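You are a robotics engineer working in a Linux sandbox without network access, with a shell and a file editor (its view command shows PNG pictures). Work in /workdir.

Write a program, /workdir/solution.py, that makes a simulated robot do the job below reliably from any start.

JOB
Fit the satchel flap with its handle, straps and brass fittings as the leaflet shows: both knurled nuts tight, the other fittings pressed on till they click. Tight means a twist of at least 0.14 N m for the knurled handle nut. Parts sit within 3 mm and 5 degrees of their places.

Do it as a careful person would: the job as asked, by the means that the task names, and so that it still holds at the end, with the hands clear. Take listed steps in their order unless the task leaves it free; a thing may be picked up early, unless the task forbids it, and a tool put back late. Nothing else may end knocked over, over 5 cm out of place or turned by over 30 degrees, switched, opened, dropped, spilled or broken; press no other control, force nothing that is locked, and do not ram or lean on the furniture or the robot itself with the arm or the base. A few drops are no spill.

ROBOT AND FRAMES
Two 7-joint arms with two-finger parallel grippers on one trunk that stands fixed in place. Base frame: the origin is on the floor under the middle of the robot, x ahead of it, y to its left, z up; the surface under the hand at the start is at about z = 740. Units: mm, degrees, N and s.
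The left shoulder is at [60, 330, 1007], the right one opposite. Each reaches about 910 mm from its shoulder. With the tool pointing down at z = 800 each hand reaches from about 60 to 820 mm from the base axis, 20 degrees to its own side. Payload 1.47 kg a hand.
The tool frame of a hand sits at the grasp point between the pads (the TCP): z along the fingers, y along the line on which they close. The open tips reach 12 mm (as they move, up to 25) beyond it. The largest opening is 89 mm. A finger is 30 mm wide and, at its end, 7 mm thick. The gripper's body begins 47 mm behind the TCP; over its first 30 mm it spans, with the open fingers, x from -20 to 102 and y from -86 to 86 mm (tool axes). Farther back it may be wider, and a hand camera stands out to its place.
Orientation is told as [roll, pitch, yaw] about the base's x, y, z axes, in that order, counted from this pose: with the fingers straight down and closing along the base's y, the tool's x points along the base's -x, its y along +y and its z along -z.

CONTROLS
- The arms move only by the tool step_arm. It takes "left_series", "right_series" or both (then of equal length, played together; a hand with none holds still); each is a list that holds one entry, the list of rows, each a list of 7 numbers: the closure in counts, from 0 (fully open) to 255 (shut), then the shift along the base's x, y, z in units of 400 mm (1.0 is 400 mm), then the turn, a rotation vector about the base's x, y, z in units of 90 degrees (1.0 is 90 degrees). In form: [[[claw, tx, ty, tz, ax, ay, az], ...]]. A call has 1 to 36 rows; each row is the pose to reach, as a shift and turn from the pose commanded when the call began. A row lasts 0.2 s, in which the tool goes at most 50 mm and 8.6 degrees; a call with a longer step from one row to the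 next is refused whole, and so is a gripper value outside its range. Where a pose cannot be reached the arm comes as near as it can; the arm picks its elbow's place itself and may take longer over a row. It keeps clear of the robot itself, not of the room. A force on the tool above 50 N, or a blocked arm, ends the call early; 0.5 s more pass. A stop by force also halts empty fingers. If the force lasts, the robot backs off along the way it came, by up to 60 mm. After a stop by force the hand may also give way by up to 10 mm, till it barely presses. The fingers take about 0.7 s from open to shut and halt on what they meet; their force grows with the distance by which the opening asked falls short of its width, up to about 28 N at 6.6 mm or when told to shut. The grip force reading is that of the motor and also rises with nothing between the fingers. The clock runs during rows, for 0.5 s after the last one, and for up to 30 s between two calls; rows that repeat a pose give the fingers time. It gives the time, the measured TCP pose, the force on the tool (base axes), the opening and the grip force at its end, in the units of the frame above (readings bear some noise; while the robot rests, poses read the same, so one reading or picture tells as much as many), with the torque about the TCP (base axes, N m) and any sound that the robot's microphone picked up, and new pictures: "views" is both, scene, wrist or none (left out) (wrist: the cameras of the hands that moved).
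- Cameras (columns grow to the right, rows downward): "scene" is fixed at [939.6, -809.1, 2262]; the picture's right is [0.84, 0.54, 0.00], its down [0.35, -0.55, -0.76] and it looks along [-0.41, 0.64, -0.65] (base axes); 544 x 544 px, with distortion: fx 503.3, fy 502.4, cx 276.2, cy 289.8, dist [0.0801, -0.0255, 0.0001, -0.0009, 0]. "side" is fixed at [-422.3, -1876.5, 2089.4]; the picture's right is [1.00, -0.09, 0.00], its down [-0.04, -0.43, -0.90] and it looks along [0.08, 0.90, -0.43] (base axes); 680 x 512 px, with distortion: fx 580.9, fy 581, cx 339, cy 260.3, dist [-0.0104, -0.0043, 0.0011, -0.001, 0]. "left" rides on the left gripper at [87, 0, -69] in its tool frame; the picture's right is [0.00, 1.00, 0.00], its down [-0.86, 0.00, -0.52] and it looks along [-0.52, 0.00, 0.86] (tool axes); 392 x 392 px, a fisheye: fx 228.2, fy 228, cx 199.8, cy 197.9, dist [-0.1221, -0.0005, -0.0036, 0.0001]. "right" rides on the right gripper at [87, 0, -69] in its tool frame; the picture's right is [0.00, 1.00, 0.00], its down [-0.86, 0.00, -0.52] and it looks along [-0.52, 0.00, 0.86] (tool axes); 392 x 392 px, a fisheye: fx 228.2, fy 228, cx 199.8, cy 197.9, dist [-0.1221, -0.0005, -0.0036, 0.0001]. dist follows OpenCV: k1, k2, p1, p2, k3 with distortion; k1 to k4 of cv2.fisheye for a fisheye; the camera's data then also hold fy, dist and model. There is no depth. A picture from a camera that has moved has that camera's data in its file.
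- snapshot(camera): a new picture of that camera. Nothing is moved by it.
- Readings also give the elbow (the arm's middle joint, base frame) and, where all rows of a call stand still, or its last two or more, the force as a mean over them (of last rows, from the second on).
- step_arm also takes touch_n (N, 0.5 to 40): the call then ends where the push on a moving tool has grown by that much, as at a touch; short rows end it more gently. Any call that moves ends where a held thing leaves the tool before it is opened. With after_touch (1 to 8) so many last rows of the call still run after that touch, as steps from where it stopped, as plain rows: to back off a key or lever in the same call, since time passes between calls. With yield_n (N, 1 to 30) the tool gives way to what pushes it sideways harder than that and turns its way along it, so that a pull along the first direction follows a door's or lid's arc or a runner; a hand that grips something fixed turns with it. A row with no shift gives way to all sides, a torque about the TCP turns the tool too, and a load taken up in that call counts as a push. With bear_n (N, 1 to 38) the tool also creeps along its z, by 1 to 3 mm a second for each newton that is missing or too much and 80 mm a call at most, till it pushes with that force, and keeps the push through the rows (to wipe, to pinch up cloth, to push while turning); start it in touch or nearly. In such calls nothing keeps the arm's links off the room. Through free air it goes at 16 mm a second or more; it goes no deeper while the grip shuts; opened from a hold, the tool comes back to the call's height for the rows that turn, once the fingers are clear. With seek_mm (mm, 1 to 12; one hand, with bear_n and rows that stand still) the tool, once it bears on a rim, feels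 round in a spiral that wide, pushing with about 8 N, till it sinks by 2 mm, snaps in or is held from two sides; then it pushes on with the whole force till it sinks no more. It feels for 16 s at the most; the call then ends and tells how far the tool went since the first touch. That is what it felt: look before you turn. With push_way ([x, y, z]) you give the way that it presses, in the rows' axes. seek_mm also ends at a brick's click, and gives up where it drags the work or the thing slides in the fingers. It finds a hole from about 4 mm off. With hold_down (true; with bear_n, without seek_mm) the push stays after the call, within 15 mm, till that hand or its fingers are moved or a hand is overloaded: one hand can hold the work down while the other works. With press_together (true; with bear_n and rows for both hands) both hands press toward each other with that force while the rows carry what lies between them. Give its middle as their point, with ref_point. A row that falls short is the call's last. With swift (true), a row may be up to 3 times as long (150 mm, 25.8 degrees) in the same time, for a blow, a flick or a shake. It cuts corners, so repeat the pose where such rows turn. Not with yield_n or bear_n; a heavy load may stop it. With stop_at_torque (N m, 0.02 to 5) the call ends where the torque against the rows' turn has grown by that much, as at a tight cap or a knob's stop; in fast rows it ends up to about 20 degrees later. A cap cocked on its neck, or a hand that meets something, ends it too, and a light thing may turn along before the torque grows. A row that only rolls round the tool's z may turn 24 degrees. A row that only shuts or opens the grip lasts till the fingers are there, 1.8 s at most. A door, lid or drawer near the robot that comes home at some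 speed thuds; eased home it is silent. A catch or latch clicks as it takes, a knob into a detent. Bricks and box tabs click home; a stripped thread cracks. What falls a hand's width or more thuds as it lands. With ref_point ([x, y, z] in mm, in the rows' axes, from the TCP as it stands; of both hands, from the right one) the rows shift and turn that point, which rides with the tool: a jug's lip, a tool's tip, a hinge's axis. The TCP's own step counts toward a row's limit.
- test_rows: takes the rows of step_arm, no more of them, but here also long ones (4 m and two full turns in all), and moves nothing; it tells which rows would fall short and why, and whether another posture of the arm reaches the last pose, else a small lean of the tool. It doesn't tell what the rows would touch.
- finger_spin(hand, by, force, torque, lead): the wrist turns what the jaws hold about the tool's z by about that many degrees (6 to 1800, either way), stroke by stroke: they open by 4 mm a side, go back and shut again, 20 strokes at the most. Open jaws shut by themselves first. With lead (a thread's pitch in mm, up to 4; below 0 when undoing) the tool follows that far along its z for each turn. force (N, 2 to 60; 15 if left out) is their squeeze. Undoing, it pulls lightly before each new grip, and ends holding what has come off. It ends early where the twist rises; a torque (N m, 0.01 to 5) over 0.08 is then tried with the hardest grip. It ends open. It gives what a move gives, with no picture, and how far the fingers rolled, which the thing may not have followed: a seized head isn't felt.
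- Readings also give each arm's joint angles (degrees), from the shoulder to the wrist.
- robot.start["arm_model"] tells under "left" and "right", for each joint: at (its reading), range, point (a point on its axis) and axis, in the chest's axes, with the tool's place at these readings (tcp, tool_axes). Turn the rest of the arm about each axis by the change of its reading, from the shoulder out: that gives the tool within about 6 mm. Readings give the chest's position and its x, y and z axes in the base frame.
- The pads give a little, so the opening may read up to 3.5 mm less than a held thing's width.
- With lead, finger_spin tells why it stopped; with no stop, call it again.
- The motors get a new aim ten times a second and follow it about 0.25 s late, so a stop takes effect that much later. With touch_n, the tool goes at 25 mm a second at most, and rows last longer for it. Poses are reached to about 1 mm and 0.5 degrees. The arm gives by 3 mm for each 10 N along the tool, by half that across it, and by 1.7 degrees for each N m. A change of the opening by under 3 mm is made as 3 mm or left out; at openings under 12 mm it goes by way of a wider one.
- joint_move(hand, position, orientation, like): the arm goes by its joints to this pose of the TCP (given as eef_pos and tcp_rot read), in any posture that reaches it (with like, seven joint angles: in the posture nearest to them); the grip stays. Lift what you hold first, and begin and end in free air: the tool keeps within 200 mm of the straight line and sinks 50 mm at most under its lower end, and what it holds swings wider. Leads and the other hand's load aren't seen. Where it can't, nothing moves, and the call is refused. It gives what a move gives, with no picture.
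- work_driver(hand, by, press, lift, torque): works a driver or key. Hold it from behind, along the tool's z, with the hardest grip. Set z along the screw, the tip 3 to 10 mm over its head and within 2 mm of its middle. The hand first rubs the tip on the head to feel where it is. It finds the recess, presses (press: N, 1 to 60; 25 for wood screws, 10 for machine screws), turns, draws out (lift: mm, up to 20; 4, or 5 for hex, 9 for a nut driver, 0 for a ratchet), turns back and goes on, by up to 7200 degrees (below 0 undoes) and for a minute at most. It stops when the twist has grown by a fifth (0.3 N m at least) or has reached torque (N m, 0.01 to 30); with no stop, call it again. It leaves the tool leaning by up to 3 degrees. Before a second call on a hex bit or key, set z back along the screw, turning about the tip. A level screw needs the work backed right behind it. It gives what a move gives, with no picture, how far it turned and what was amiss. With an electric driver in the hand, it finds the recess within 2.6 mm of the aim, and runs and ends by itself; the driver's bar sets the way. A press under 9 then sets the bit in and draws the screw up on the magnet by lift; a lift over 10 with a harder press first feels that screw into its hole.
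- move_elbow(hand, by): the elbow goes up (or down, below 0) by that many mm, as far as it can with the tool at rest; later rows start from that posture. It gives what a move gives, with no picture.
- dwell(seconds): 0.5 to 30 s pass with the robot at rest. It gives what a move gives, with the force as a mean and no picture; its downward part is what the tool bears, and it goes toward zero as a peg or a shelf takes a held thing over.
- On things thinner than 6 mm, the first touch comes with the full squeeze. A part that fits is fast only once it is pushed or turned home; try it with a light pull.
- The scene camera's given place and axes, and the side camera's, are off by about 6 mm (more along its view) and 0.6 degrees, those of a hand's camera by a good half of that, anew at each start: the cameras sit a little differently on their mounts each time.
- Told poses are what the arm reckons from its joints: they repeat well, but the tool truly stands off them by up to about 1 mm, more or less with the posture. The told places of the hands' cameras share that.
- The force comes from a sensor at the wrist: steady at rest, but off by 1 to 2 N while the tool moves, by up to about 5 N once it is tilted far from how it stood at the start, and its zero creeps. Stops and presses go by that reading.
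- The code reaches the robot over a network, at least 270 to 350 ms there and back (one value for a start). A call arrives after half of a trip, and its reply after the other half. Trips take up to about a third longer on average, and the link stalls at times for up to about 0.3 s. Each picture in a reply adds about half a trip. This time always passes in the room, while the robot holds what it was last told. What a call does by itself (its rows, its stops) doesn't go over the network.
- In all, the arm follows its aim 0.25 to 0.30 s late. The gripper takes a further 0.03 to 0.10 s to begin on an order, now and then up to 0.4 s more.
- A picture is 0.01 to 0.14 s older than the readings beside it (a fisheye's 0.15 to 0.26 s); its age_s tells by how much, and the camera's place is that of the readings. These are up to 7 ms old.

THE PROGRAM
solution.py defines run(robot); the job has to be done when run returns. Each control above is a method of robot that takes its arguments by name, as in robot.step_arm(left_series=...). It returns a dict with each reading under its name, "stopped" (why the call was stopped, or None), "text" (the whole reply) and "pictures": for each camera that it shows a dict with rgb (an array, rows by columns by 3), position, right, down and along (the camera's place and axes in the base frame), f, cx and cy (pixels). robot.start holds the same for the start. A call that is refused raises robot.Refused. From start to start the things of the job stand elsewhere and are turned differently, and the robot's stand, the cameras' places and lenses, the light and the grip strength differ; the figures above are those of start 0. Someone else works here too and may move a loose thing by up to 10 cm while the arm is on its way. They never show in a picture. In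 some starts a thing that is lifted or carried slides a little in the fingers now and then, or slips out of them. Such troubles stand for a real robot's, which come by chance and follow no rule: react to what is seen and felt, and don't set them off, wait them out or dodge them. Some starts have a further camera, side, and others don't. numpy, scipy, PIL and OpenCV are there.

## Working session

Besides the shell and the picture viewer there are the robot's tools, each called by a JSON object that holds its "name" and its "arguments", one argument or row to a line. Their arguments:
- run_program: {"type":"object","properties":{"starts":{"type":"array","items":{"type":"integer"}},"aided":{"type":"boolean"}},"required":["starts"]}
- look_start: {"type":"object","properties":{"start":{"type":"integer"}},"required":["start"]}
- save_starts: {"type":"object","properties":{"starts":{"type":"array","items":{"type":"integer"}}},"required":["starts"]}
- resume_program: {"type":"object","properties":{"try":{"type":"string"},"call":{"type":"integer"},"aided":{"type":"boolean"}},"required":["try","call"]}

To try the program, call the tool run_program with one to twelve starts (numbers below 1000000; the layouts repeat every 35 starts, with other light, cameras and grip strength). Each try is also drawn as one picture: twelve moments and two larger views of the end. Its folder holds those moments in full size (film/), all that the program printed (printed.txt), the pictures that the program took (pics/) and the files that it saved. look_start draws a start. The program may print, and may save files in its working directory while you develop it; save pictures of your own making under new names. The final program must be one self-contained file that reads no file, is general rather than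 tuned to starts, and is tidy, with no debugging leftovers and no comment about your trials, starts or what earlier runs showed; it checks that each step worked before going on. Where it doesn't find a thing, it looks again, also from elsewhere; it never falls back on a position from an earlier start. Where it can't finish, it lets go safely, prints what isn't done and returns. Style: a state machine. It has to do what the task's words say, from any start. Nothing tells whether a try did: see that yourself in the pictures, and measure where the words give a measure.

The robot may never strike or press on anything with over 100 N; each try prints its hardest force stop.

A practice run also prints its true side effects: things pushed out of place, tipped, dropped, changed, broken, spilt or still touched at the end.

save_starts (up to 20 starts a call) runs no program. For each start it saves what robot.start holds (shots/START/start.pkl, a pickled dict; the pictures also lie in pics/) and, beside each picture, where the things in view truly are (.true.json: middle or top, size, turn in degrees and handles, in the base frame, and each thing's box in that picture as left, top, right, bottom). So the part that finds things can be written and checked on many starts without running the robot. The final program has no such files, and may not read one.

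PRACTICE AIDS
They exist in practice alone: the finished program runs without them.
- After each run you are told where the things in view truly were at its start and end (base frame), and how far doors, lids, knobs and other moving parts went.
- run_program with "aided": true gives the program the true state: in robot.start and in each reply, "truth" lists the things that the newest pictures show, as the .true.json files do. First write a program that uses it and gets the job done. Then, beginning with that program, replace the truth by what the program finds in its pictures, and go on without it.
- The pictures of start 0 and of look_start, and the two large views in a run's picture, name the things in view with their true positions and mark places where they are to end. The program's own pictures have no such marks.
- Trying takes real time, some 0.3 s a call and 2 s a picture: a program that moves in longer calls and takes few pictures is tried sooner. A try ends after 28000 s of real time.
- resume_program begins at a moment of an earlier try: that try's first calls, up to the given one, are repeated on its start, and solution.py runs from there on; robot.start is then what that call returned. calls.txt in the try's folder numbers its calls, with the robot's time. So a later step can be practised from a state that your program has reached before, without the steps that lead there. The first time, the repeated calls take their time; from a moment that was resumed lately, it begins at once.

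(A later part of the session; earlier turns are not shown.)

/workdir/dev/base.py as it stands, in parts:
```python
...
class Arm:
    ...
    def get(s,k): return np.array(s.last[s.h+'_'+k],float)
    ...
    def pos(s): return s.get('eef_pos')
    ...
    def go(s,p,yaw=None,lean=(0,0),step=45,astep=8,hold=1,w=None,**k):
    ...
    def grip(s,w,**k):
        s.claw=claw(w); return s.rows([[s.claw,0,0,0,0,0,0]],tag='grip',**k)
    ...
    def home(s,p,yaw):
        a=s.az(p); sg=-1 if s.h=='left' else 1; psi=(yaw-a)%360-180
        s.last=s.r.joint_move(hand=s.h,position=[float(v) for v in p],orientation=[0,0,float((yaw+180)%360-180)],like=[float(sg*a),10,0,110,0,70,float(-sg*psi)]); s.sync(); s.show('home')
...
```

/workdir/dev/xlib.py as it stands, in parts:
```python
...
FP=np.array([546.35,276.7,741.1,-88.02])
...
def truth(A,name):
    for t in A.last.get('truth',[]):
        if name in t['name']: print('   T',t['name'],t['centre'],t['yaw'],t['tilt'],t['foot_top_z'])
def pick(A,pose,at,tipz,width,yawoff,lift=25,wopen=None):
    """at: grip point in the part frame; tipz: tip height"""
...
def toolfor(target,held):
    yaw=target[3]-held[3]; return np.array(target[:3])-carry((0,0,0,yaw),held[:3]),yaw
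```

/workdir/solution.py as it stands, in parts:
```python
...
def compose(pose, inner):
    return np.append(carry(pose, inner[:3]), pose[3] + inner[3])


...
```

```bash
cd /workdir; ls dev runs; cat dev/base.py; cat dev/xlib.py; cat dev/e5.py; cat runs/006_start5/printed.txt | tail -60
```

```text
dev:
base.py
cal5.pkl
calib0.py
cam.py
col.py
dv.py
e1.py
e2.py
e3.py
e4.py
e5.py
mont.py
p0_head.py
p1_shapes.py
p2_view.py
t1.py
v1.py
v2.py
v3.py
xlib.py

runs:
002_start0
003_start0
004_start5
005_start5
006_start5
import numpy as np, cv2, json, pickle
from scipy.spatial.transform import Rotation as Rot
R0=np.diag([-1.,1.,-1.])
def rpy2R(rpy): return Rot.from_euler('xyz',rpy,degrees=True).as_matrix()@R0
def R2rpy(R): return Rot.from_matrix(R@R0).as_euler('xyz',degrees=True)
def Rz(a): return Rot.from_euler('z',a,degrees=True).as_matrix()
def toolR(yaw,lean=(0,0)):
    return Rot.from_rotvec([lean[0],lean[1],0],degrees=True).as_matrix()@Rz(yaw)@R0
def split(R):
    z=R[:,2]; ax=np.cross([0,0,-1.],z); s=np.linalg.norm(ax)
    rv=ax/s*np.degrees(np.arctan2(s,-z[2])) if s>1e-9 else np.zeros(3)
    M=Rot.from_rotvec(-rv,degrees=True).as_matrix()@R@R0
    return np.degrees(np.arctan2(M[1,0],M[0,0])),rv[:2]
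def claw(w): return float(np.clip((89-w)/89*255,0,255))
class Arm:
    def __init__(s,robot,hand):
        s.r=robot; s.h=hand; s.claw=0; s.last=robot.start; s.sh=np.array([60,330 if hand=='left' else -330,1007.]); s.sync(); s.verbose=True
    def get(s,k): return np.array(s.last[s.h+'_'+k],float)
    @property
    def pos(s): return s.get('eef_pos')
    @property
    def R(s): return rpy2R(s.get('tcp_rot'))
    def sync(s): s.cp=s.pos; s.cR=s.R; s.n=1
    def az(s,p): return np.degrees(np.arctan2(p[1]-s.sh[1],p[0]-s.sh[0]))
    def unwrap(s,yaw,p): a=s.az(p); return a+(yaw-a)%360
    def show(s,tag=''):
        o=s.last; y,l=split(s.R)
        extra=[t for t in o['text'].split('\n') if not t.startswith(('time','left_','right_','chest','left joints','right joints'))]
        print(f"{o['time']:.1f} {s.h} {tag} p={s.pos} yaw={y:.1f} lean={l.round(1)} F={s.get('ft_force')} T={s.get('wrist_torque')} w={s.get('gripper_width')} g={s.get('gripper_force')} q={s.get('joint angles').round().astype(int)}",o['stopped'] or '',extra or '')
    def rows(s,rows,tag='',**k):
        s.last=s.r.step_arm(**{s.h+'_series':[[[float(v) for v in r] for r in rows]]},**k)
        r=np.array(rows[-1]); s.cp=s.cp+r[1:4]*400; s.cR=Rot.from_rotvec(r[4:7]*90,degrees=True).as_matrix()@s.cR
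        if s.last['stopped'] or 'bear_n' in k or np.linalg.norm(s.cp-s.pos)>4: s.sync()
        elif np.linalg.norm(s.get('ft_force'))<2.5 and np.abs(r[1:]).max()>0.004:
            s.n+=1; s.cp=s.cp+(s.pos-s.cp)/s.n
            s.cR=Rot.from_rotvec(Rot.from_matrix(s.R@s.cR.T).as_rotvec()/s.n).as_matrix()@s.cR
        if s.verbose: s.show(tag)
        return s.last
    def go(s,p,yaw=None,lean=(0,0),step=45,astep=8,hold=1,w=None,**k):
        if w is not None: s.claw=claw(w)
        p=np.array(p,float); y0,l0=split(s.cR); y0=s.unwrap(y0,s.cp)
        if yaw is None: yaw=y0
        y1=s.unwrap(yaw,p); l1=np.array(lean,float); p0=s.cp.copy()
        n=int(max(1,np.ceil(np.linalg.norm(p-p0)/step),np.ceil((abs(y1-y0)+np.linalg.norm(l1-l0))/astep)))
        ts=[min(i,n)/n for i in range(1,n+1+hold)]
        while ts:
            part,ts=(ts,[]) if len(ts)<=22 else (ts[:18],ts[18:])
            rows=[[s.claw,*((p0+(p-p0)*t-s.cp)/400),*(Rot.from_matrix(toolR(y0+(y1-y0)*t,l0+(l1-l0)*t)@s.cR.T).as_rotvec(degrees=True)/90)] for t in part]
            o=s.rows(rows,tag='go',**(k if not ts else {}))
        return o
    def grip(s,w,**k):
        s.claw=claw(w); return s.rows([[s.claw,0,0,0,0,0,0]],tag='grip',**k)
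    def still(s,n=2,**k): return s.rows([[s.claw,0,0,0,0,0,0]]*n,tag='still',**k)
    def home(s,p,yaw):
        a=s.az(p); sg=-1 if s.h=='left' else 1; psi=(yaw-a)%360-180
        s.last=s.r.joint_move(hand=s.h,position=[float(v) for v in p],orientation=[0,0,float((yaw+180)%360-180)],like=[float(sg*a),10,0,110,0,70,float(-sg*psi)]); s.sync(); s.show('home')
    def look(s,c,yaw,lean=(0,0),**k):
        return s.go(np.array(c)-toolR(yaw,lean)@np.array([87,0,-69.]),yaw,lean,views='wrist',hold=2,**k)
    def aim(s,t,dist,yaw,tilt):
        """camera looks at t from dist, tilt = angle from vertical along the tool's -x way"""
        fw=Rz(yaw)@np.array([1.,0,0]); side=Rz(yaw)@np.array([0,1.,0])
        c=np.array(t)+dist*(np.cos(np.radians(tilt))*np.array([0,0,1.])-np.sin(np.radians(tilt))*fw)
        pitch=max(0,tilt-20)
        return s.look(c,yaw,-pitch*side[:2])
MOUNT=np.array([-4.24,1.86,-3.59,-.11,.47,.21])
FP=np.array([546.35,276.7,741.1,-88.02])
def view(A):
    o=A.last
    pic=o['pictures'][A.h] if A.h in o.get('pictures',{}) else A.r.snapshot(camera=A.h)['pictures'][A.h]
    return View(pic,MOUNT,A.pos,A.R,float(A.get('gripper_width')))
def truth(A,name):
    for t in A.last.get('truth',[]):
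        if name in t['name']: print('   T',t['name'],t['centre'],t['yaw'],t['tilt'],t['foot_top_z'])
def pick(A,pose,at,tipz,width,yawoff,lift=25,wopen=None):
    """at: grip point in the part frame; tipz: tip height"""
    g=carry(pose,[at[0],at[1],0]); z=tipz+tip_reach(width); yaw=pose[3]+yawoff
    A.go([*A.pos[:2],max(A.pos[2],850)]); A.go([g[0],g[1],850],yaw,w=wopen or width+14)
    A.go([g[0],g[1],z+12],yaw); A.go([g[0],g[1],z],yaw,step=5,touch_n=8)
    p=A.pos.copy(); y=split(A.R)[0]
    A.grip(0); p=A.pos.copy(); y=split(A.R)[0]
    held=np.r_[local(np.r_[p,y],pose[:3]),pose[3]-y]
    A.go([g[0],g[1],z+lift],yaw,step=10,views='wrist'); print('held',held.round(2))
    return held
def toolfor(target,held):
    yaw=target[3]-held[3]; return np.array(target[:3])-carry((0,0,0,yaw),held[:3]),yaw
def run(robot):
    L=Arm(robot,'left'); Rr=Arm(robot,'right')
    Rr.home([350,-400,1000],180)
    L.home([450,300,950],180)
    L.verbose=False
    for w in (89,70,50,38,26,14,0):
        L.go([370,520,775],180,w=w,hold=4); L.go([370,520,745],180,step=2,touch_n=3); L.show('touch')
        o=robot.dwell(seconds=.5); print('    ',o['left_eef_pos'],o['left_ft_force'])
        L.go([370,520,780],180)
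    L.go([546,278,800],180,w=14,hold=4);L.go([546,278,780],180);L.go([546,278,755],180,step=2,touch_n=3); L.show('touch flap')
    L.go([546,278,850],180)
    L.verbose=True
    held=pick(L,np.array([511.46,532.84,754,-11.24]),(0,0),754.7,28,180); held[1]=0;held[3]=180
    tgt=compose(FP,np.array([0,70,0,0])); tgt[2]=745; p,yaw=toolfor(tgt,held)
    L.go(p+[0,0,35],yaw,views='wrist',step=25,hold=2); truth(L,'bar')
    L.go(p+[0,0,23],yaw,views='wrist',hold=2)
    L.go(p+[0,0,-2],yaw,step=2,touch_n=5,views='wrist'); truth(L,'bar'); truth(L,'flap')
3.6 right home p=[ 349.6 -400.4 1000. ] yaw=179.9 lean=[ 0.1 -0.2] F=[0. 0. 0.] T=[-0.01  0.    0.  ] w=89.0 g=0.0 q=[-13 -36   0 143   0  72 -14]  
7.7 left home p=[450.2 299.6 950. ] yaw=-179.8 lean=[-0.   0.2] F=[-0.1 -0.3  0.1] T=[ 0.05 -0.02  0.  ] w=89.0 g=0.0 q=[  5 -14  -1 134   0  60   5]  
14.0 left touch p=[369.9 520.5 756. ] yaw=179.9 lean=[ 0.2 -0.2] F=[-0.2 -0.4  1. ] T=[ 0.06 -0.01  0.01] w=89.0 g=0.3 q=[-10   7 -20 151   7  22 -37] stopped in row 12 (left hand): the force on the tool changed by as much as was asked; the commanded pose now lies on the row's line, as far along as the tool got ["stopped in row 12 (left hand): the force on the tool changed by as much as was asked; the commanded pose now lies on the row's line, as far along as the tool got"]
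     [370.0, 520.6, 756.1] [-0.3, -0.3, 0.8]
21.4 left touch p=[370.5 520.2 763.1] yaw=179.9 lean=[-0.1 -0.1] F=[-0.3 -0.8  1.1] T=[0.12 0.   0.02] w=70.1 g=0.1 q=[-10   6 -21 151   6  24 -36] stopped in row 9 (left hand): the force on the tool changed by as much as was asked; the commanded pose now lies on the row's line, as far along as the tool got ["stopped in row 9 (left hand): the force on the tool changed by as much as was asked; the commanded pose now lies on the row's line, as far along as the tool got"]
     [370.0, 519.9, 763.1] [0.1, -0.5, 0.6]
28.1 left touch p=[369.7 519.9 767.3] yaw=-179.6 lean=[-0.2 -0.1] F=[-0.2 -0.5  1.4] T=[0.07 0.03 0.01] w=49.9 g=0.1 q=[-10   5 -21 151   5  24 -35] stopped in row 6 (left hand): the force on the tool changed by as much as was asked; the commanded pose now lies on the row's line, as far along as the tool got ["stopped in row 6 (left hand): the force on the tool changed by as much as was asked; the commanded pose now lies on the row's line, as far along as the tool got"]
     [369.8, 520.1, 767.3] [-0.4, -0.3, 1.1]
34.8 left touch p=[370.6 520.  768.9] yaw=179.9 lean=[0.3 0.1] F=[-0.4 -0.4  0.9] T=[ 0.05 -0.06  0.  ] w=38.1 g=0.1 q=[ -9   5 -21 151   3  24 -34] stopped in row 6 (left hand): the force on the tool changed by as much as was asked; the commanded pose now lies on the row's line, as far along as the tool got ["stopped in row 6 (left hand): the force on the tool changed by as much as was asked; the commanded pose now lies on the row's line, as far along as the tool got"]
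     [370.6, 520.1, 769.0] [-0.3, -0.6, 0.8]
41.4 left touch p=[370.  520.4 769.6] yaw=179.9 lean=[-0.1 -0.1] F=[-0.5  0.   1.1] T=[ 0.   -0.02  0.01] w=25.9 g=0.0 q=[-10   5 -21 151   4  25 -35] stopped in row 5 (left hand): the force on the tool changed by as much as was asked; the commanded pose now lies on the row's line, as far along as the tool got ["stopped in row 5 (left hand): the force on the tool changed by as much as was asked; the commanded pose now lies on the row's line, as far along as the tool got"]
     [370.0, 520.5, 769.7] [-0.4, 0.0, 1.0]
47.9 left touch p=[370.5 519.5 770.1] yaw=179.9 lean=[-0.1 -0.1] F=[-0.4 -0.4  1.1] T=[ 0.05 -0.02  0.01] w=14.1 g=0.1 q=[-10   4 -21 151   4  25 -35] stopped in row 5 (left hand): the force on the tool changed by as much as was asked; the commanded pose now lies on the row's line, as far along as the tool got ["stopped in row 5 (left hand): the force on the tool changed by as much as was asked; the commanded pose now lies on the row's line, as far along as the tool got"]
     [370.5, 519.6, 770.1] [-0.2, -0.4, 1.1]
54.4 left touch p=[370.2 520.2 768.9] yaw=179.9 lean=[0.  0.5] F=[-0.6 -0.3  0.8] T=[ 0.04 -0.05  0.01] w=0.0 g=23.1 q=[-10   5 -21 151   4  25 -34] stopped in row 5 (left hand): the force on the tool changed by as much as was asked; the commanded pose now lies on the row's line, as far along as the tool got ["stopped in row 5 (left hand): the force on the tool changed by as much as was asked; the commanded pose now lies on the row's line, as far along as the tool got"]
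     [370.2, 520.3, 769.0] [-0.6, -0.2, 0.8]
64.1 left touch flap p=[546.4 278.3 770.4] yaw=179.9 lean=[-0.1 -0.1] F=[ 0.  -0.8  0.1] T=[ 0.12  0.   -0.01] w=14.1 g=0.0 q=[ 11  22  -5 124   3  34   4] stopped in row 8 (left hand): the force on the tool changed by as much as was asked; the commanded pose now lies on the row's line, as far along as the tool got ["stopped in row 8 (left hand): the force on the tool changed by as much as was asked; the commanded pose now lies on the row's line, as far along as the tool got"]
67.0 left go p=[545.2 277.7 849.6] yaw=-179.6 lean=[0.3 0.2] F=[ 0.  -0.5  0.4] T=[ 0.09 -0.01 -0.01] w=14.1 g=0.1 q=[ 12  13  -5 122   1  46   6]  
69.4 left go p=[511.7 532.8 849.7] yaw=168.9 lean=[ 0.3 -0.1] F=[-0.2 -0.7  0.2] T=[ 0.12 -0.02  0.  ] w=41.9 g=0.1 q=[-10  14 -15 121   5  46 -39]  
71.0 left go p=[510.9 533.3 790.4] yaw=168.9 lean=[ 0.3 -0.1] F=[-0.2 -0.5  0.3] T=[ 0.08 -0.03  0.  ] w=41.9 g=0.1 q=[-11  21 -14 123   7  37 -40]  
72.9 left go p=[512.8 533.6 784.2] yaw=168.9 lean=[ 0.6 -0.1] F=[-0.4 -1.1  2.1] T=[ 0.07 -0.04  0.01] w=41.9 g=0.1 q=[-11  22 -13 123   8  36 -40] stopped in row 4 (left hand): the force on the tool changed by as much as was asked; the commanded pose now lies on the row's line, as far along as the tool got ["stopped in row 4 (left hand): the force on the tool changed by as much as was asked; the commanded pose now lies on the row's line, as far along as the tool got"]
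74.5 left grip p=[513.2 533.9 783.2] yaw=169.0 lean=[ 0.6 -0.2] F=[ 0.  -0.5  0.4] T=[0.07 0.   0.  ] w=0.0 g=15.8 q=[-11  22 -13 123   8  36 -40]  
76.0 left go p=[511.4 532.6 803. ] yaw=169.0 lean=[-0.1 -0.1] F=[-0.2 -0.7 -0.1] T=[ 0.12 -0.03  0.  ] w=0.0 g=16.2 q=[-11  19 -14 122   7  39 -40]  
held [   1.51    1.37  -29.2  -180.24]
79.9 left go p=[616.1 277.5 809.1] yaw=91.8 lean=[-0.2 -0. ] F=[ 0.  -0.3  0.1] T=[0.05 0.   0.  ] w=0.0 g=15.7 q=[ -1  28   7 106  -4  46 -80]  
   T handle bar [510.0, 542.0, 756.0] 6.0 0 [754.0, 758.0]
81.5 left go p=[616.2 277.7 797.1] yaw=91.9 lean=[-0.2  0.1] F=[ 0.  -0.1  0.2] T=[0.03 0.   0.  ] w=0.0 g=15.8 q=[ -1  30   7 107  -4  44 -80]  
85.3 left go p=[616.9 277.6 771.6] yaw=91.9 lean=[-0.2  0.1] F=[ 0.  -0.4  0.2] T=[ 0.05  0.   -0.01] w=0.0 g=16.2 q=[ -1  32   6 107  -5  41 -80]  
   T handle bar [510.0, 542.0, 756.0] 6.0 0 [754.0, 758.0]
   T satchel flap [546.0, 278.0, 753.0] -88.0 0 [740.0, 765.0]
```

```bash
cd /workdir; cat dev/p0_head.py dev/p1_shapes.py dev/p2_view.py; cat dev/dv.py; ls runs/006_start5 runs/006_start5/film runs/006_start5/pics
```

```text
"""Fits the satchel flap with its handle, straps and brass fittings, in the leaflet's order.

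Lengths are in mm and angles in degrees. A pose is (x, y, z, yaw) of a part's underside middle.
"""
import itertools

import cv2
import numpy as np
from scipy.optimize import least_squares
from scipy.spatial.transform import Rotation

UP = np.array([0.0, 0.0, 1.0])
TOOL_DOWN = np.diag([-1.0, 1.0, -1.0])
CAMERA_IN_TOOL = np.array([87.0, 0.0, -69.0])


def unit(v):
    v = np.asarray(v, float)
    return v / (np.linalg.norm(v, axis=-1, keepdims=True) + 1e-12)


def wrap(angle, period=360.0):
    return (angle + period / 2) % period - period / 2


def heading(yaw):
    return np.array([np.cos(np.radians(yaw)), np.sin(np.radians(yaw)), 0.0])


def bearing(v):
    return np.degrees(np.arctan2(v[1], v[0]))


def turn(rotvec):
    return Rotation.from_rotvec(rotvec, degrees=True).as_matrix()


def rotvec_of(matrix):
    return Rotation.from_matrix(matrix).as_rotvec(degrees=True)


def carry(poses, points):
    """Points of a part's own frame in the base frame, for one pose or an array of poses."""
    poses, points = np.asarray(poses, float), np.asarray(points, float)
    poses = poses.reshape(poses.shape[:-1] + (1,) * (points.ndim - 1) + (4,))
    c, s = np.cos(np.radians(poses[..., 3])), np.sin(np.radians(poses[..., 3]))
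    x, y, z = points[..., 0], points[..., 1], points[..., 2]
    return np.stack([poses[..., 0] + c * x - s * y, poses[..., 1] + s * x + c * y, poses[..., 2] + z], -1)


def local(pose, points):
    """Points of the base frame in a part's own frame."""
    return carry((0, 0, 0, -pose[3]), np.asarray(points, float) - np.asarray(pose[:3], float))


def compose(pose, inner):
    return np.append(carry(pose, inner[:3]), pose[3] + inner[3])


# ---------------------------------------------------------------- the parts

def oval(a, b, x=0.0):
    t = np.linspace(0, 2 * np.pi, 48, endpoint=False)
    return np.stack([x + a * np.cos(t), b * np.sin(t)], 1)


def slab(x0, x1, half, radii):
    """Outline of a rectangle with rounded corners, anticlockwise from its +x, +y corner."""
    corners = zip((x1, x0, x0, x1), (half, half, -half, -half), np.broadcast_to(radii, 4))
    points = []
    for k, (x, y, r) in enumerate(corners):
        t = np.radians(np.linspace(0, 90, 7) + 90 * k)
        centre = np.array([x - r * (1 if k in (0, 3) else -1), y - r * np.sign(y)])
        points.append(centre + r * np.stack([np.cos(t), np.sin(t)], 1))
    return np.vstack(points)


def along_outline(outline, spacing):
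    """Evenly spread points of a closed outline, with their tangents."""
    ring = np.vstack([outline, outline[:1]])
    length = np.r_[0, np.cumsum(np.linalg.norm(np.diff(ring, axis=0), axis=1))]
    at = np.linspace(0, length[-1], max(12, int(length[-1] / spacing)), endpoint=False)

    def point(s):
        s = s % length[-1]
        return np.stack([np.interp(s, length, ring[:, 0]), np.interp(s, length, ring[:, 1]), 0 * s], 1)
    return point(at), unit(point(at + 0.3) - point(at - 0.3))


class Shape:
    """A kind of part: upright prisms (outline, low, high), marks on top, and how it is gripped."""

    def __init__(self, name, prisms, marks=(), dome=None, period=360, spacing=1.5):
        self.name, self.prisms, self.marks, self.dome, self.period = name, prisms, marks, dome, period
        self.rims = [(*along_outline(outline, spacing), low, high) for outline, low, high in prisms]
        self.drawn = [(*along_outline(outline, 0.8), z) for outline, z in marks]
        self.height = max(high for _, _, high in prisms) + (dome[2] if dome else 0)

    def edges(self, eye):
        """Points and tangents of the edges seen from eye, all in the part's own frame."""
        points, tangents = [], []
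        for p, t, low, high in self.rims:
            facing = np.einsum('ij,ij->i', np.cross(t, UP), unit(eye - p))
            shown = facing > -0.1 if self.dome else np.ones(len(p), bool)
            points += [p[shown] + high * UP, p[facing > 0.15] + low * UP]
            tangents += [t[shown], t[facing > 0.15]]
        for p, t, z in self.drawn:
            points.append(p + z * UP)
            tangents.append(t)
        if self.dome:
            radius, base, rise = self.dome
            size = np.array([radius, radius, rise])
            sight = unit((eye - base * UP) / size)
            side = unit(np.cross(sight, UP + 1e-3))
            t = np.linspace(0.15, np.pi - 0.15, 16)[:, None]
            back = np.cross(side, sight)
            points.append(base * UP + size * (side * np.cos(t) + back * np.sin(t)))
            tangents.append(unit(size * (back * np.cos(t) - side * np.sin(t))))
        return np.vstack(points), np.vstack(tangents)


def holes(places, radius, z):
    return [(oval(radius, radius, x), z) for x in places]


STRAP_OUTLINE = np.array([[78, 11], [-61, 11], [-78, 0], [-61, -11], [78, -11]], float)
FLAP = Shape('satchel flap', [(slab(-145, 145, 105, (1, 1, 41, 41)), 0, 5)], spacing=6)
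BAR = Shape('handle bar', [(slab(-131, 131, 14, 6), 0, 4)], holes((-118, -86, 86, 118), 2.9, 4), period=180, spacing=3)
STRAP = Shape('pointed strap', [(STRAP_OUTLINE, 0, 4)], holes((27, 64), 2.9, 4), spacing=3)
TAB = Shape('ring tab', [(slab(-41, 22, 12, (0.5, 4, 4, 0.5)), 0, 4)], holes((-29, 3), 2.9, 4), spacing=2.5)
HANDLE = Shape('rolled handle', [(slab(45, 100, 12, 8), 0, 4), (slab(-100, -45, 12, 8), 0, 4)],
               holes((-86, 86), 2.9, 4), period=180, spacing=2.5)
NUT = Shape('knurled handle nut', [(oval(9.3, 9.3), 0, 16)], holes((0,), 3.1, 16), period=0, spacing=1)
CAP = Shape('rivet cap', [(oval(7, 7), 0, 6)], dome=(7, 6, 3.5), period=0, spacing=1)
KEEPER = Shape('strap keeper', [(slab(-23, 23, 6, 1.5), 0, 8.5)], period=180, spacing=1)
FRAME = Shape('name card frame', [(slab(-32, 32, 19, 3), 0, 8)], [(slab(-26, 26, 13, 0.5), 8)], period=180)
LOCK = Shape('oval turn lock', [(oval(22, 15), 0, 7), (slab(-11, 11, 3, 1), 7, 17)], period=180)


# ---------------------------------------------------------------- pictures

def tip_reach(opening):
    """How far the fingertips stand beyond the TCP."""
    return np.interp(opening, (0, 12, 28, 45, 60, 75, 89), (25.0, 24.9, 24.2, 22.6, 20.2, 16.7, 12.0))


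class View:
    """One picture of a hand camera, white-balanced on the gripper's body."""
    ZOOM = 3

    def __init__(self, picture, mount, tcp, tool, opening):
        u, _, v = np.linalg.svd(np.array([picture['right'], picture['down'], picture['along']], float))
        self.told_axes, self.told_eye = u @ v, np.array(picture['position'], float)
        self.focus = np.array([picture['f'], picture['fy']])
        self.middle = np.array([picture['cx'], picture['cy']])
        self.dist = np.array(picture['dist'], float)
        self.tcp, self.tool, self.opening = tcp, tool, opening
        self.remount(mount)
        raw = picture['rgb'].astype(np.float32)
        rows, columns = raw.shape[:2]
        white = np.median(raw[int(0.91 * rows):int(0.97 * rows), int(0.38 * columns):int(0.64 * columns)], (0, 1))
        self.rgb = raw * (white.mean() / white)
        self.clear = self.unhidden(rows, columns)
        self.slopes = {}

    def remount(self, mount):
        """Applies the camera's offset from its told place: a shift and a turn in its own axes."""
        self.eye = self.told_eye + mount[:3] @ self.told_axes
        self.axes = turn(mount[3:]).T @ self.told_axes

    def project(self, points):
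        c = (points - self.eye) @ self.axes.T
        r = np.hypot(c[..., 0], c[..., 1]) + 1e-9
        t = np.minimum(np.arctan2(r, c[..., 2]), 1.4)
        t2, k = t * t, self.dist
        scale = t * (1 + t2 * (k[0] + t2 * (k[1] + t2 * (k[2] + t2 * k[3])))) / r
        return c[..., :2] * scale[..., None] * self.focus + self.middle

    def unhidden(self, rows, columns):
        """Mask of the pixels that show the room and not the gripper or the lens's rim."""
        mask = np.zeros((rows, columns), np.uint8)
        cv2.circle(mask, tuple(int(c) for c in self.middle), int(0.86 * self.focus[0]), 1, -1)
        tip, half = tip_reach(self.opening), self.opening / 2
        boxes = [((-20, 38), (-90, 90), (-75, -46))]
        for side in (-1, 1):
            boxes += [((-16, 16), (side * (half - 0.3), side * (half + 8.5)), (tip - 14, tip + 1)),
                      ((-16, 16), (side * (half - 0.3), side * (half + 16)), (tip - 45, tip - 13)),
                      ((-19, 19), (side * max(half - 3, 0), side * (half + 40)), (-50, tip - 38))]
        for box in boxes:
            corners = np.array(list(itertools.product(*(np.linspace(a, b, 5) for a, b in box))))
            outline = self.project(self.tcp + corners @ self.tool.T).round().astype(np.int32)
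            cv2.fillConvexPoly(mask, cv2.convexHull(outline), 0)
        return cv2.erode(mask, np.ones((3, 3), np.uint8))

    @staticmethod
    def sample(image, uv, mode=cv2.INTER_LINEAR):
        flat = uv.reshape(-1, 2).astype(np.float32)
        count = len(flat)
        flat = np.pad(flat, ((0, -count % 1024), (0, 0))).reshape(-1, 1024, 2)
        values = cv2.remap(image, flat, None, mode)
        return values.reshape((-1,) + image.shape[2:])[:count].reshape(uv.shape[:-1] + image.shape[2:])

    def sees(self, points):
        return self.sample(self.clear, self.project(points), cv2.INTER_NEAREST) > 0

    def edge_strength(self, uv, normals, blur):
        """How strongly the colour changes across the given directions."""
        if blur not in self.slopes:
            tone = cv2.GaussianBlur(np.log(self.rgb + 25), (0, 0), blur)
            grey = tone.mean(2, keepdims=True)
            tone = cv2.resize(grey + 1.6 * (tone - grey), None, fx=self.ZOOM, fy=self.ZOOM, interpolation=cv2.INTER_LANCZOS4)
            gain = self.ZOOM * np.hypot(blur, 0.9) / 8
            self.slopes[blur] = [cv2.Sobel(tone, -1, 1 - k, k, scale=gain) for k in (0, 1)]
        at = (uv + 0.5) * self.ZOOM - 0.5
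        slope = sum(self.sample(self.slopes[blur][k], at) * normals[..., k:k + 1] for k in (0, 1))
        return np.linalg.norm(slope, axis=-1)


def edge_scores(view, shape, poses, blur, centre):
    """For each pose, the summed edge evidence along the shape's edges, and the number of points used."""
    points, tangents = shape.edges(local(centre, view.eye))
    shown = view.sees(carry(centre, points))
    if shown.sum() < 6:
        return np.zeros(len(poses)), 0
    points, tangents = points[shown], tangents[shown]
    uv = view.project(carry(poses, points))
    way = unit(view.project(carry(centre, points + 0.1 * tangents)) - view.project(carry(centre, points)))
    strength = view.edge_strength(uv, way[:, ::-1] * [1, -1], blur)
    return (strength / (strength + 0.25)).sum(1), len(points)


def fit_edges(views, shape, pose, span=4.0, swing=4.0, rise=0.0):
    """The pose near the given one at which the shape's edges fit the pictures best, and their score."""
    pose = np.array(pose, float)
    size = np.abs(np.vstack([outline for outline, _, _ in shape.prisms])).max()
    reach = np.array([span, span, rise, swing if shape.period else 0.0])
    step = np.array([1.0, 1.0, 1.0, np.degrees(1.0 / size)])
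    score = 0.0
    for blur, shrink in ((1.2, 1.0), (0.6, 0.4), (0.6, 0.16), (0.6, 0.06)):
        counts = np.ceil(reach / (step * shrink) - 1e-6).astype(int)
        moves = np.array(list(itertools.product(*(np.arange(-n, n + 1) for n in counts)))) * step * shrink
        results = [edge_scores(view, shape, pose + moves, blur, pose) for view in views]
        scores = sum(total for total, _ in results) / max(sum(count for _, count in results), 1)
        pose, score = pose + moves[scores.argmax()], scores.max()
        reach = np.minimum(reach, 1.2 * step * shrink)
    return pose, score
import sys,glob,json,pickle,time
import numpy as np
from PIL import Image
np.set_printoptions(suppress=True,linewidth=170,precision=2)
exec(''.join(open(f).read() for f in sorted(glob.glob('/workdir/dev/p[0-9]_*.py'))))
from cam import load
def pics(run,hand='left'):
    return sorted(glob.glob(f'/workdir/runs/{run}/pics/*_{hand}.png'),key=lambda f:int(f.split('/')[-1].split('_')[0]))[1:]
def mkview(f,mount=np.zeros(6),opening=89):
    p=load(f); A=np.array([p['right'],p['down'],p['along']]); 
    B=np.array([[0,1,0],[-.8553,0,-.5182],[-.5182,0,.8553]]); tool=A.T@B
    return View(p,np.array(mount,float),p['position']-tool@CAMERA_IN_TOOL,tool,opening)
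def draw(v,items,zoom=4,box=None,gain=1.3,mask=True):
    im=np.clip(v.rgb*gain,0,255)
    if mask: im[v.clear==0]+=np.array([0,30,60])
    im=cv2.resize(np.clip(im,0,255).astype(np.uint8),None,fx=zoom,fy=zoom,interpolation=cv2.INTER_CUBIC)
    al=[]
    for sh,pose in items:
        P,_=sh.edges(local(pose,v.eye)); uv=(v.project(carry(pose,P))+.5)*zoom-.5; al.append(uv)
        for u in uv: cv2.circle(im,(int(round(u[0]*8)),int(round(u[1]*8))),6,(0,255,255),-1,cv2.LINE_AA,3)
    if box=='auto':
        al=np.vstack(al); a=np.clip(al.min(0)-8*zoom,0,None).astype(int); b=(al.max(0)+8*zoom).astype(int); im=im[a[1]:b[1],a[0]:b[0]]
    elif box is not None: im=im[box[1]*zoom:box[3]*zoom,box[0]*zoom:box[2]*zoom]
    return im
def sheet(ims,width=1900,out='/tmp/a.png'):
    rows=[[]];w=0
    for i in ims:
        if i.size==0: continue
        if i.shape[1]>width: i=i[:,:width]
        if w+i.shape[1]>width: rows.append([]);w=0
        rows[-1].append(i);w+=i.shape[1]+3
    o=[]
    for r in rows:
        H=max(i.shape[0] for i in r); a=np.hstack([np.pad(i,((0,H-i.shape[0]+3),(0,3),(0,0))) for i in r]); o.append(a)
    W=max(a.shape[1] for a in o)
    Image.fromarray(np.vstack([np.pad(a,((0,0),(0,W-a.shape[1]),(0,0))) for a in o])).save(out)
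runs/006_start5:
calls.txt
film
film.png
pics
printed.txt
solution.py

runs/006_start5/film:
00_0s.png
01_8s.png
02_21s.png
03_28s.png
04_35s.png
05_41s.png
06_54s.png
07_60s.png
08_66s.png
09_71s.png
10_81s.png
11_86s.png

runs/006_start5/pics:
000_left.json
000_left.png
000_right.json
000_right.png
000_scene.json
000_scene.png
000_side.json
000_side.png
051_left.json
051_left.png
053_left.json
053_left.png
054_left.json
054_left.png
056_left.json
056_left.png
```

View /workdir/runs/006_start5/film.png

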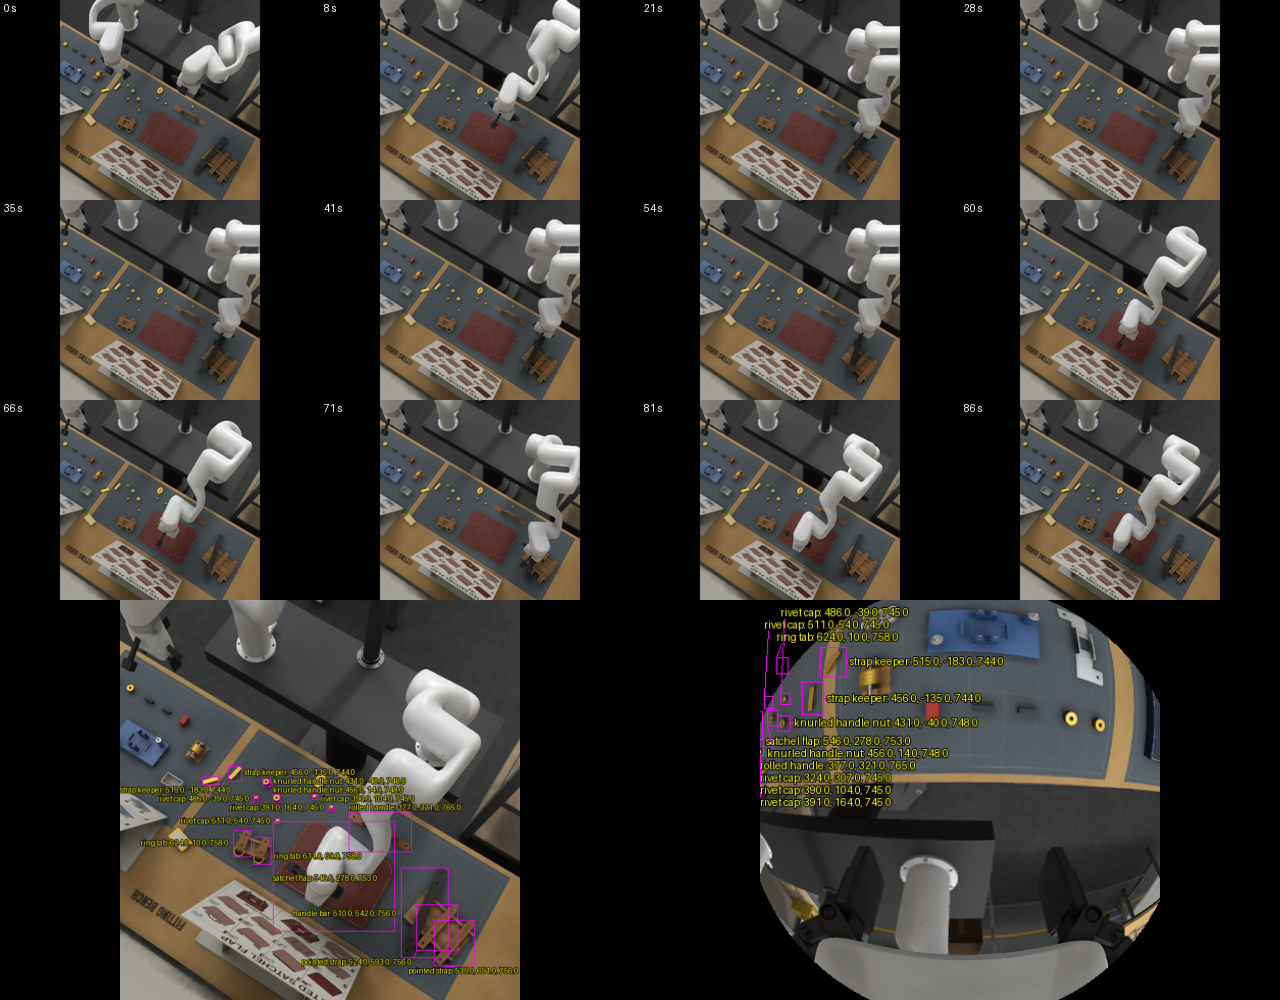

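View /workdir/runs/006_start5/pics/051_left.png

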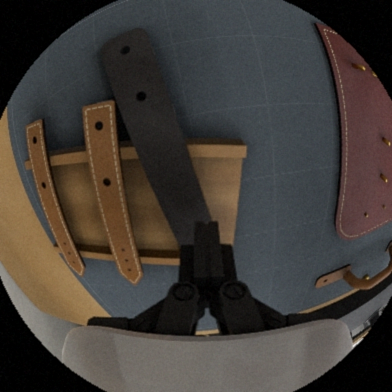

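```bash
cd /workdir/dev; cat > e6.py <<'EOF'
def place(L,tgt,held,hover,name,down=-2,touch=5):
    p,yaw=toolfor(tgt,held)
    L.go([*L.pos[:2],max(L.pos[2],830)]); L.go([p[0],p[1],max(830,p[2]+hover)],yaw,step=30)
    L.go(p+[0,0,hover],yaw,views='wrist',hold=2); truth(L,name); print('  want',p.round(2),round(yaw,2))
    L.go(p+[0,0,down],yaw,step=2,touch_n=touch,views='wrist'); truth(L,name); truth(L,'flap')
    return p,yaw
def run(robot):
    L=Arm(robot,'left'); Rr=Arm(robot,'right')
    Rr.home([350,-400,1000],180)
    L.home([450,300,950],180)
    held=pick(L,np.array([511.46,532.84,754,-11.24]),(0,0),754.7,28,180); held[1]=0;held[3]=180
    tgt=compose(FP,np.array([0,70,0,0])); tgt[2]=745
    p,yaw=place(L,tgt,held,24,'bar')
    L.grip(40); L.go(p+[0,0,50],yaw,views='wrist'); truth(L,'bar'); truth(L,'flap')
EOF
cat base.py p[0-9]_*.py xlib.py e6.py > ../solution.py
sed -i 's/^        extra=\[t for t in o\[.text.\].split(.\\n.) if not t.startswith((.time.,/        extra=[t for t in o["text"].split("\\n") if not t.startswith(("stopped in","time",/' base.py
python - <<'EOF'
import re
s=open('/workdir/dev/base.py').read()
s=s.replace("o['stopped'] or '',extra or '')","(o['stopped'] or '')[:70],extra or '')").replace(" q={s.get('joint angles').round().astype(int)}","")
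open('/workdir/dev/base.py','w').write(s)
EOF
grep -n extra base.py; cat base.py p[0-9]_*.py xlib.py e6.py > ../solution.py
```

```text
28:        extra=[t for t in o["text"].split("\n") if not t.startswith(("stopped in","time",'left_','right_','chest','left joints','right joints'))]
29:        print(f"{o['time']:.1f} {s.h} {tag} p={s.pos} yaw={y:.1f} lean={l.round(1)} F={s.get('ft_force')} T={s.get('wrist_torque')} w={s.get('gripper_width')} g={s.get('gripper_force')}",(o['stopped'] or '')[:70],extra or '')
```

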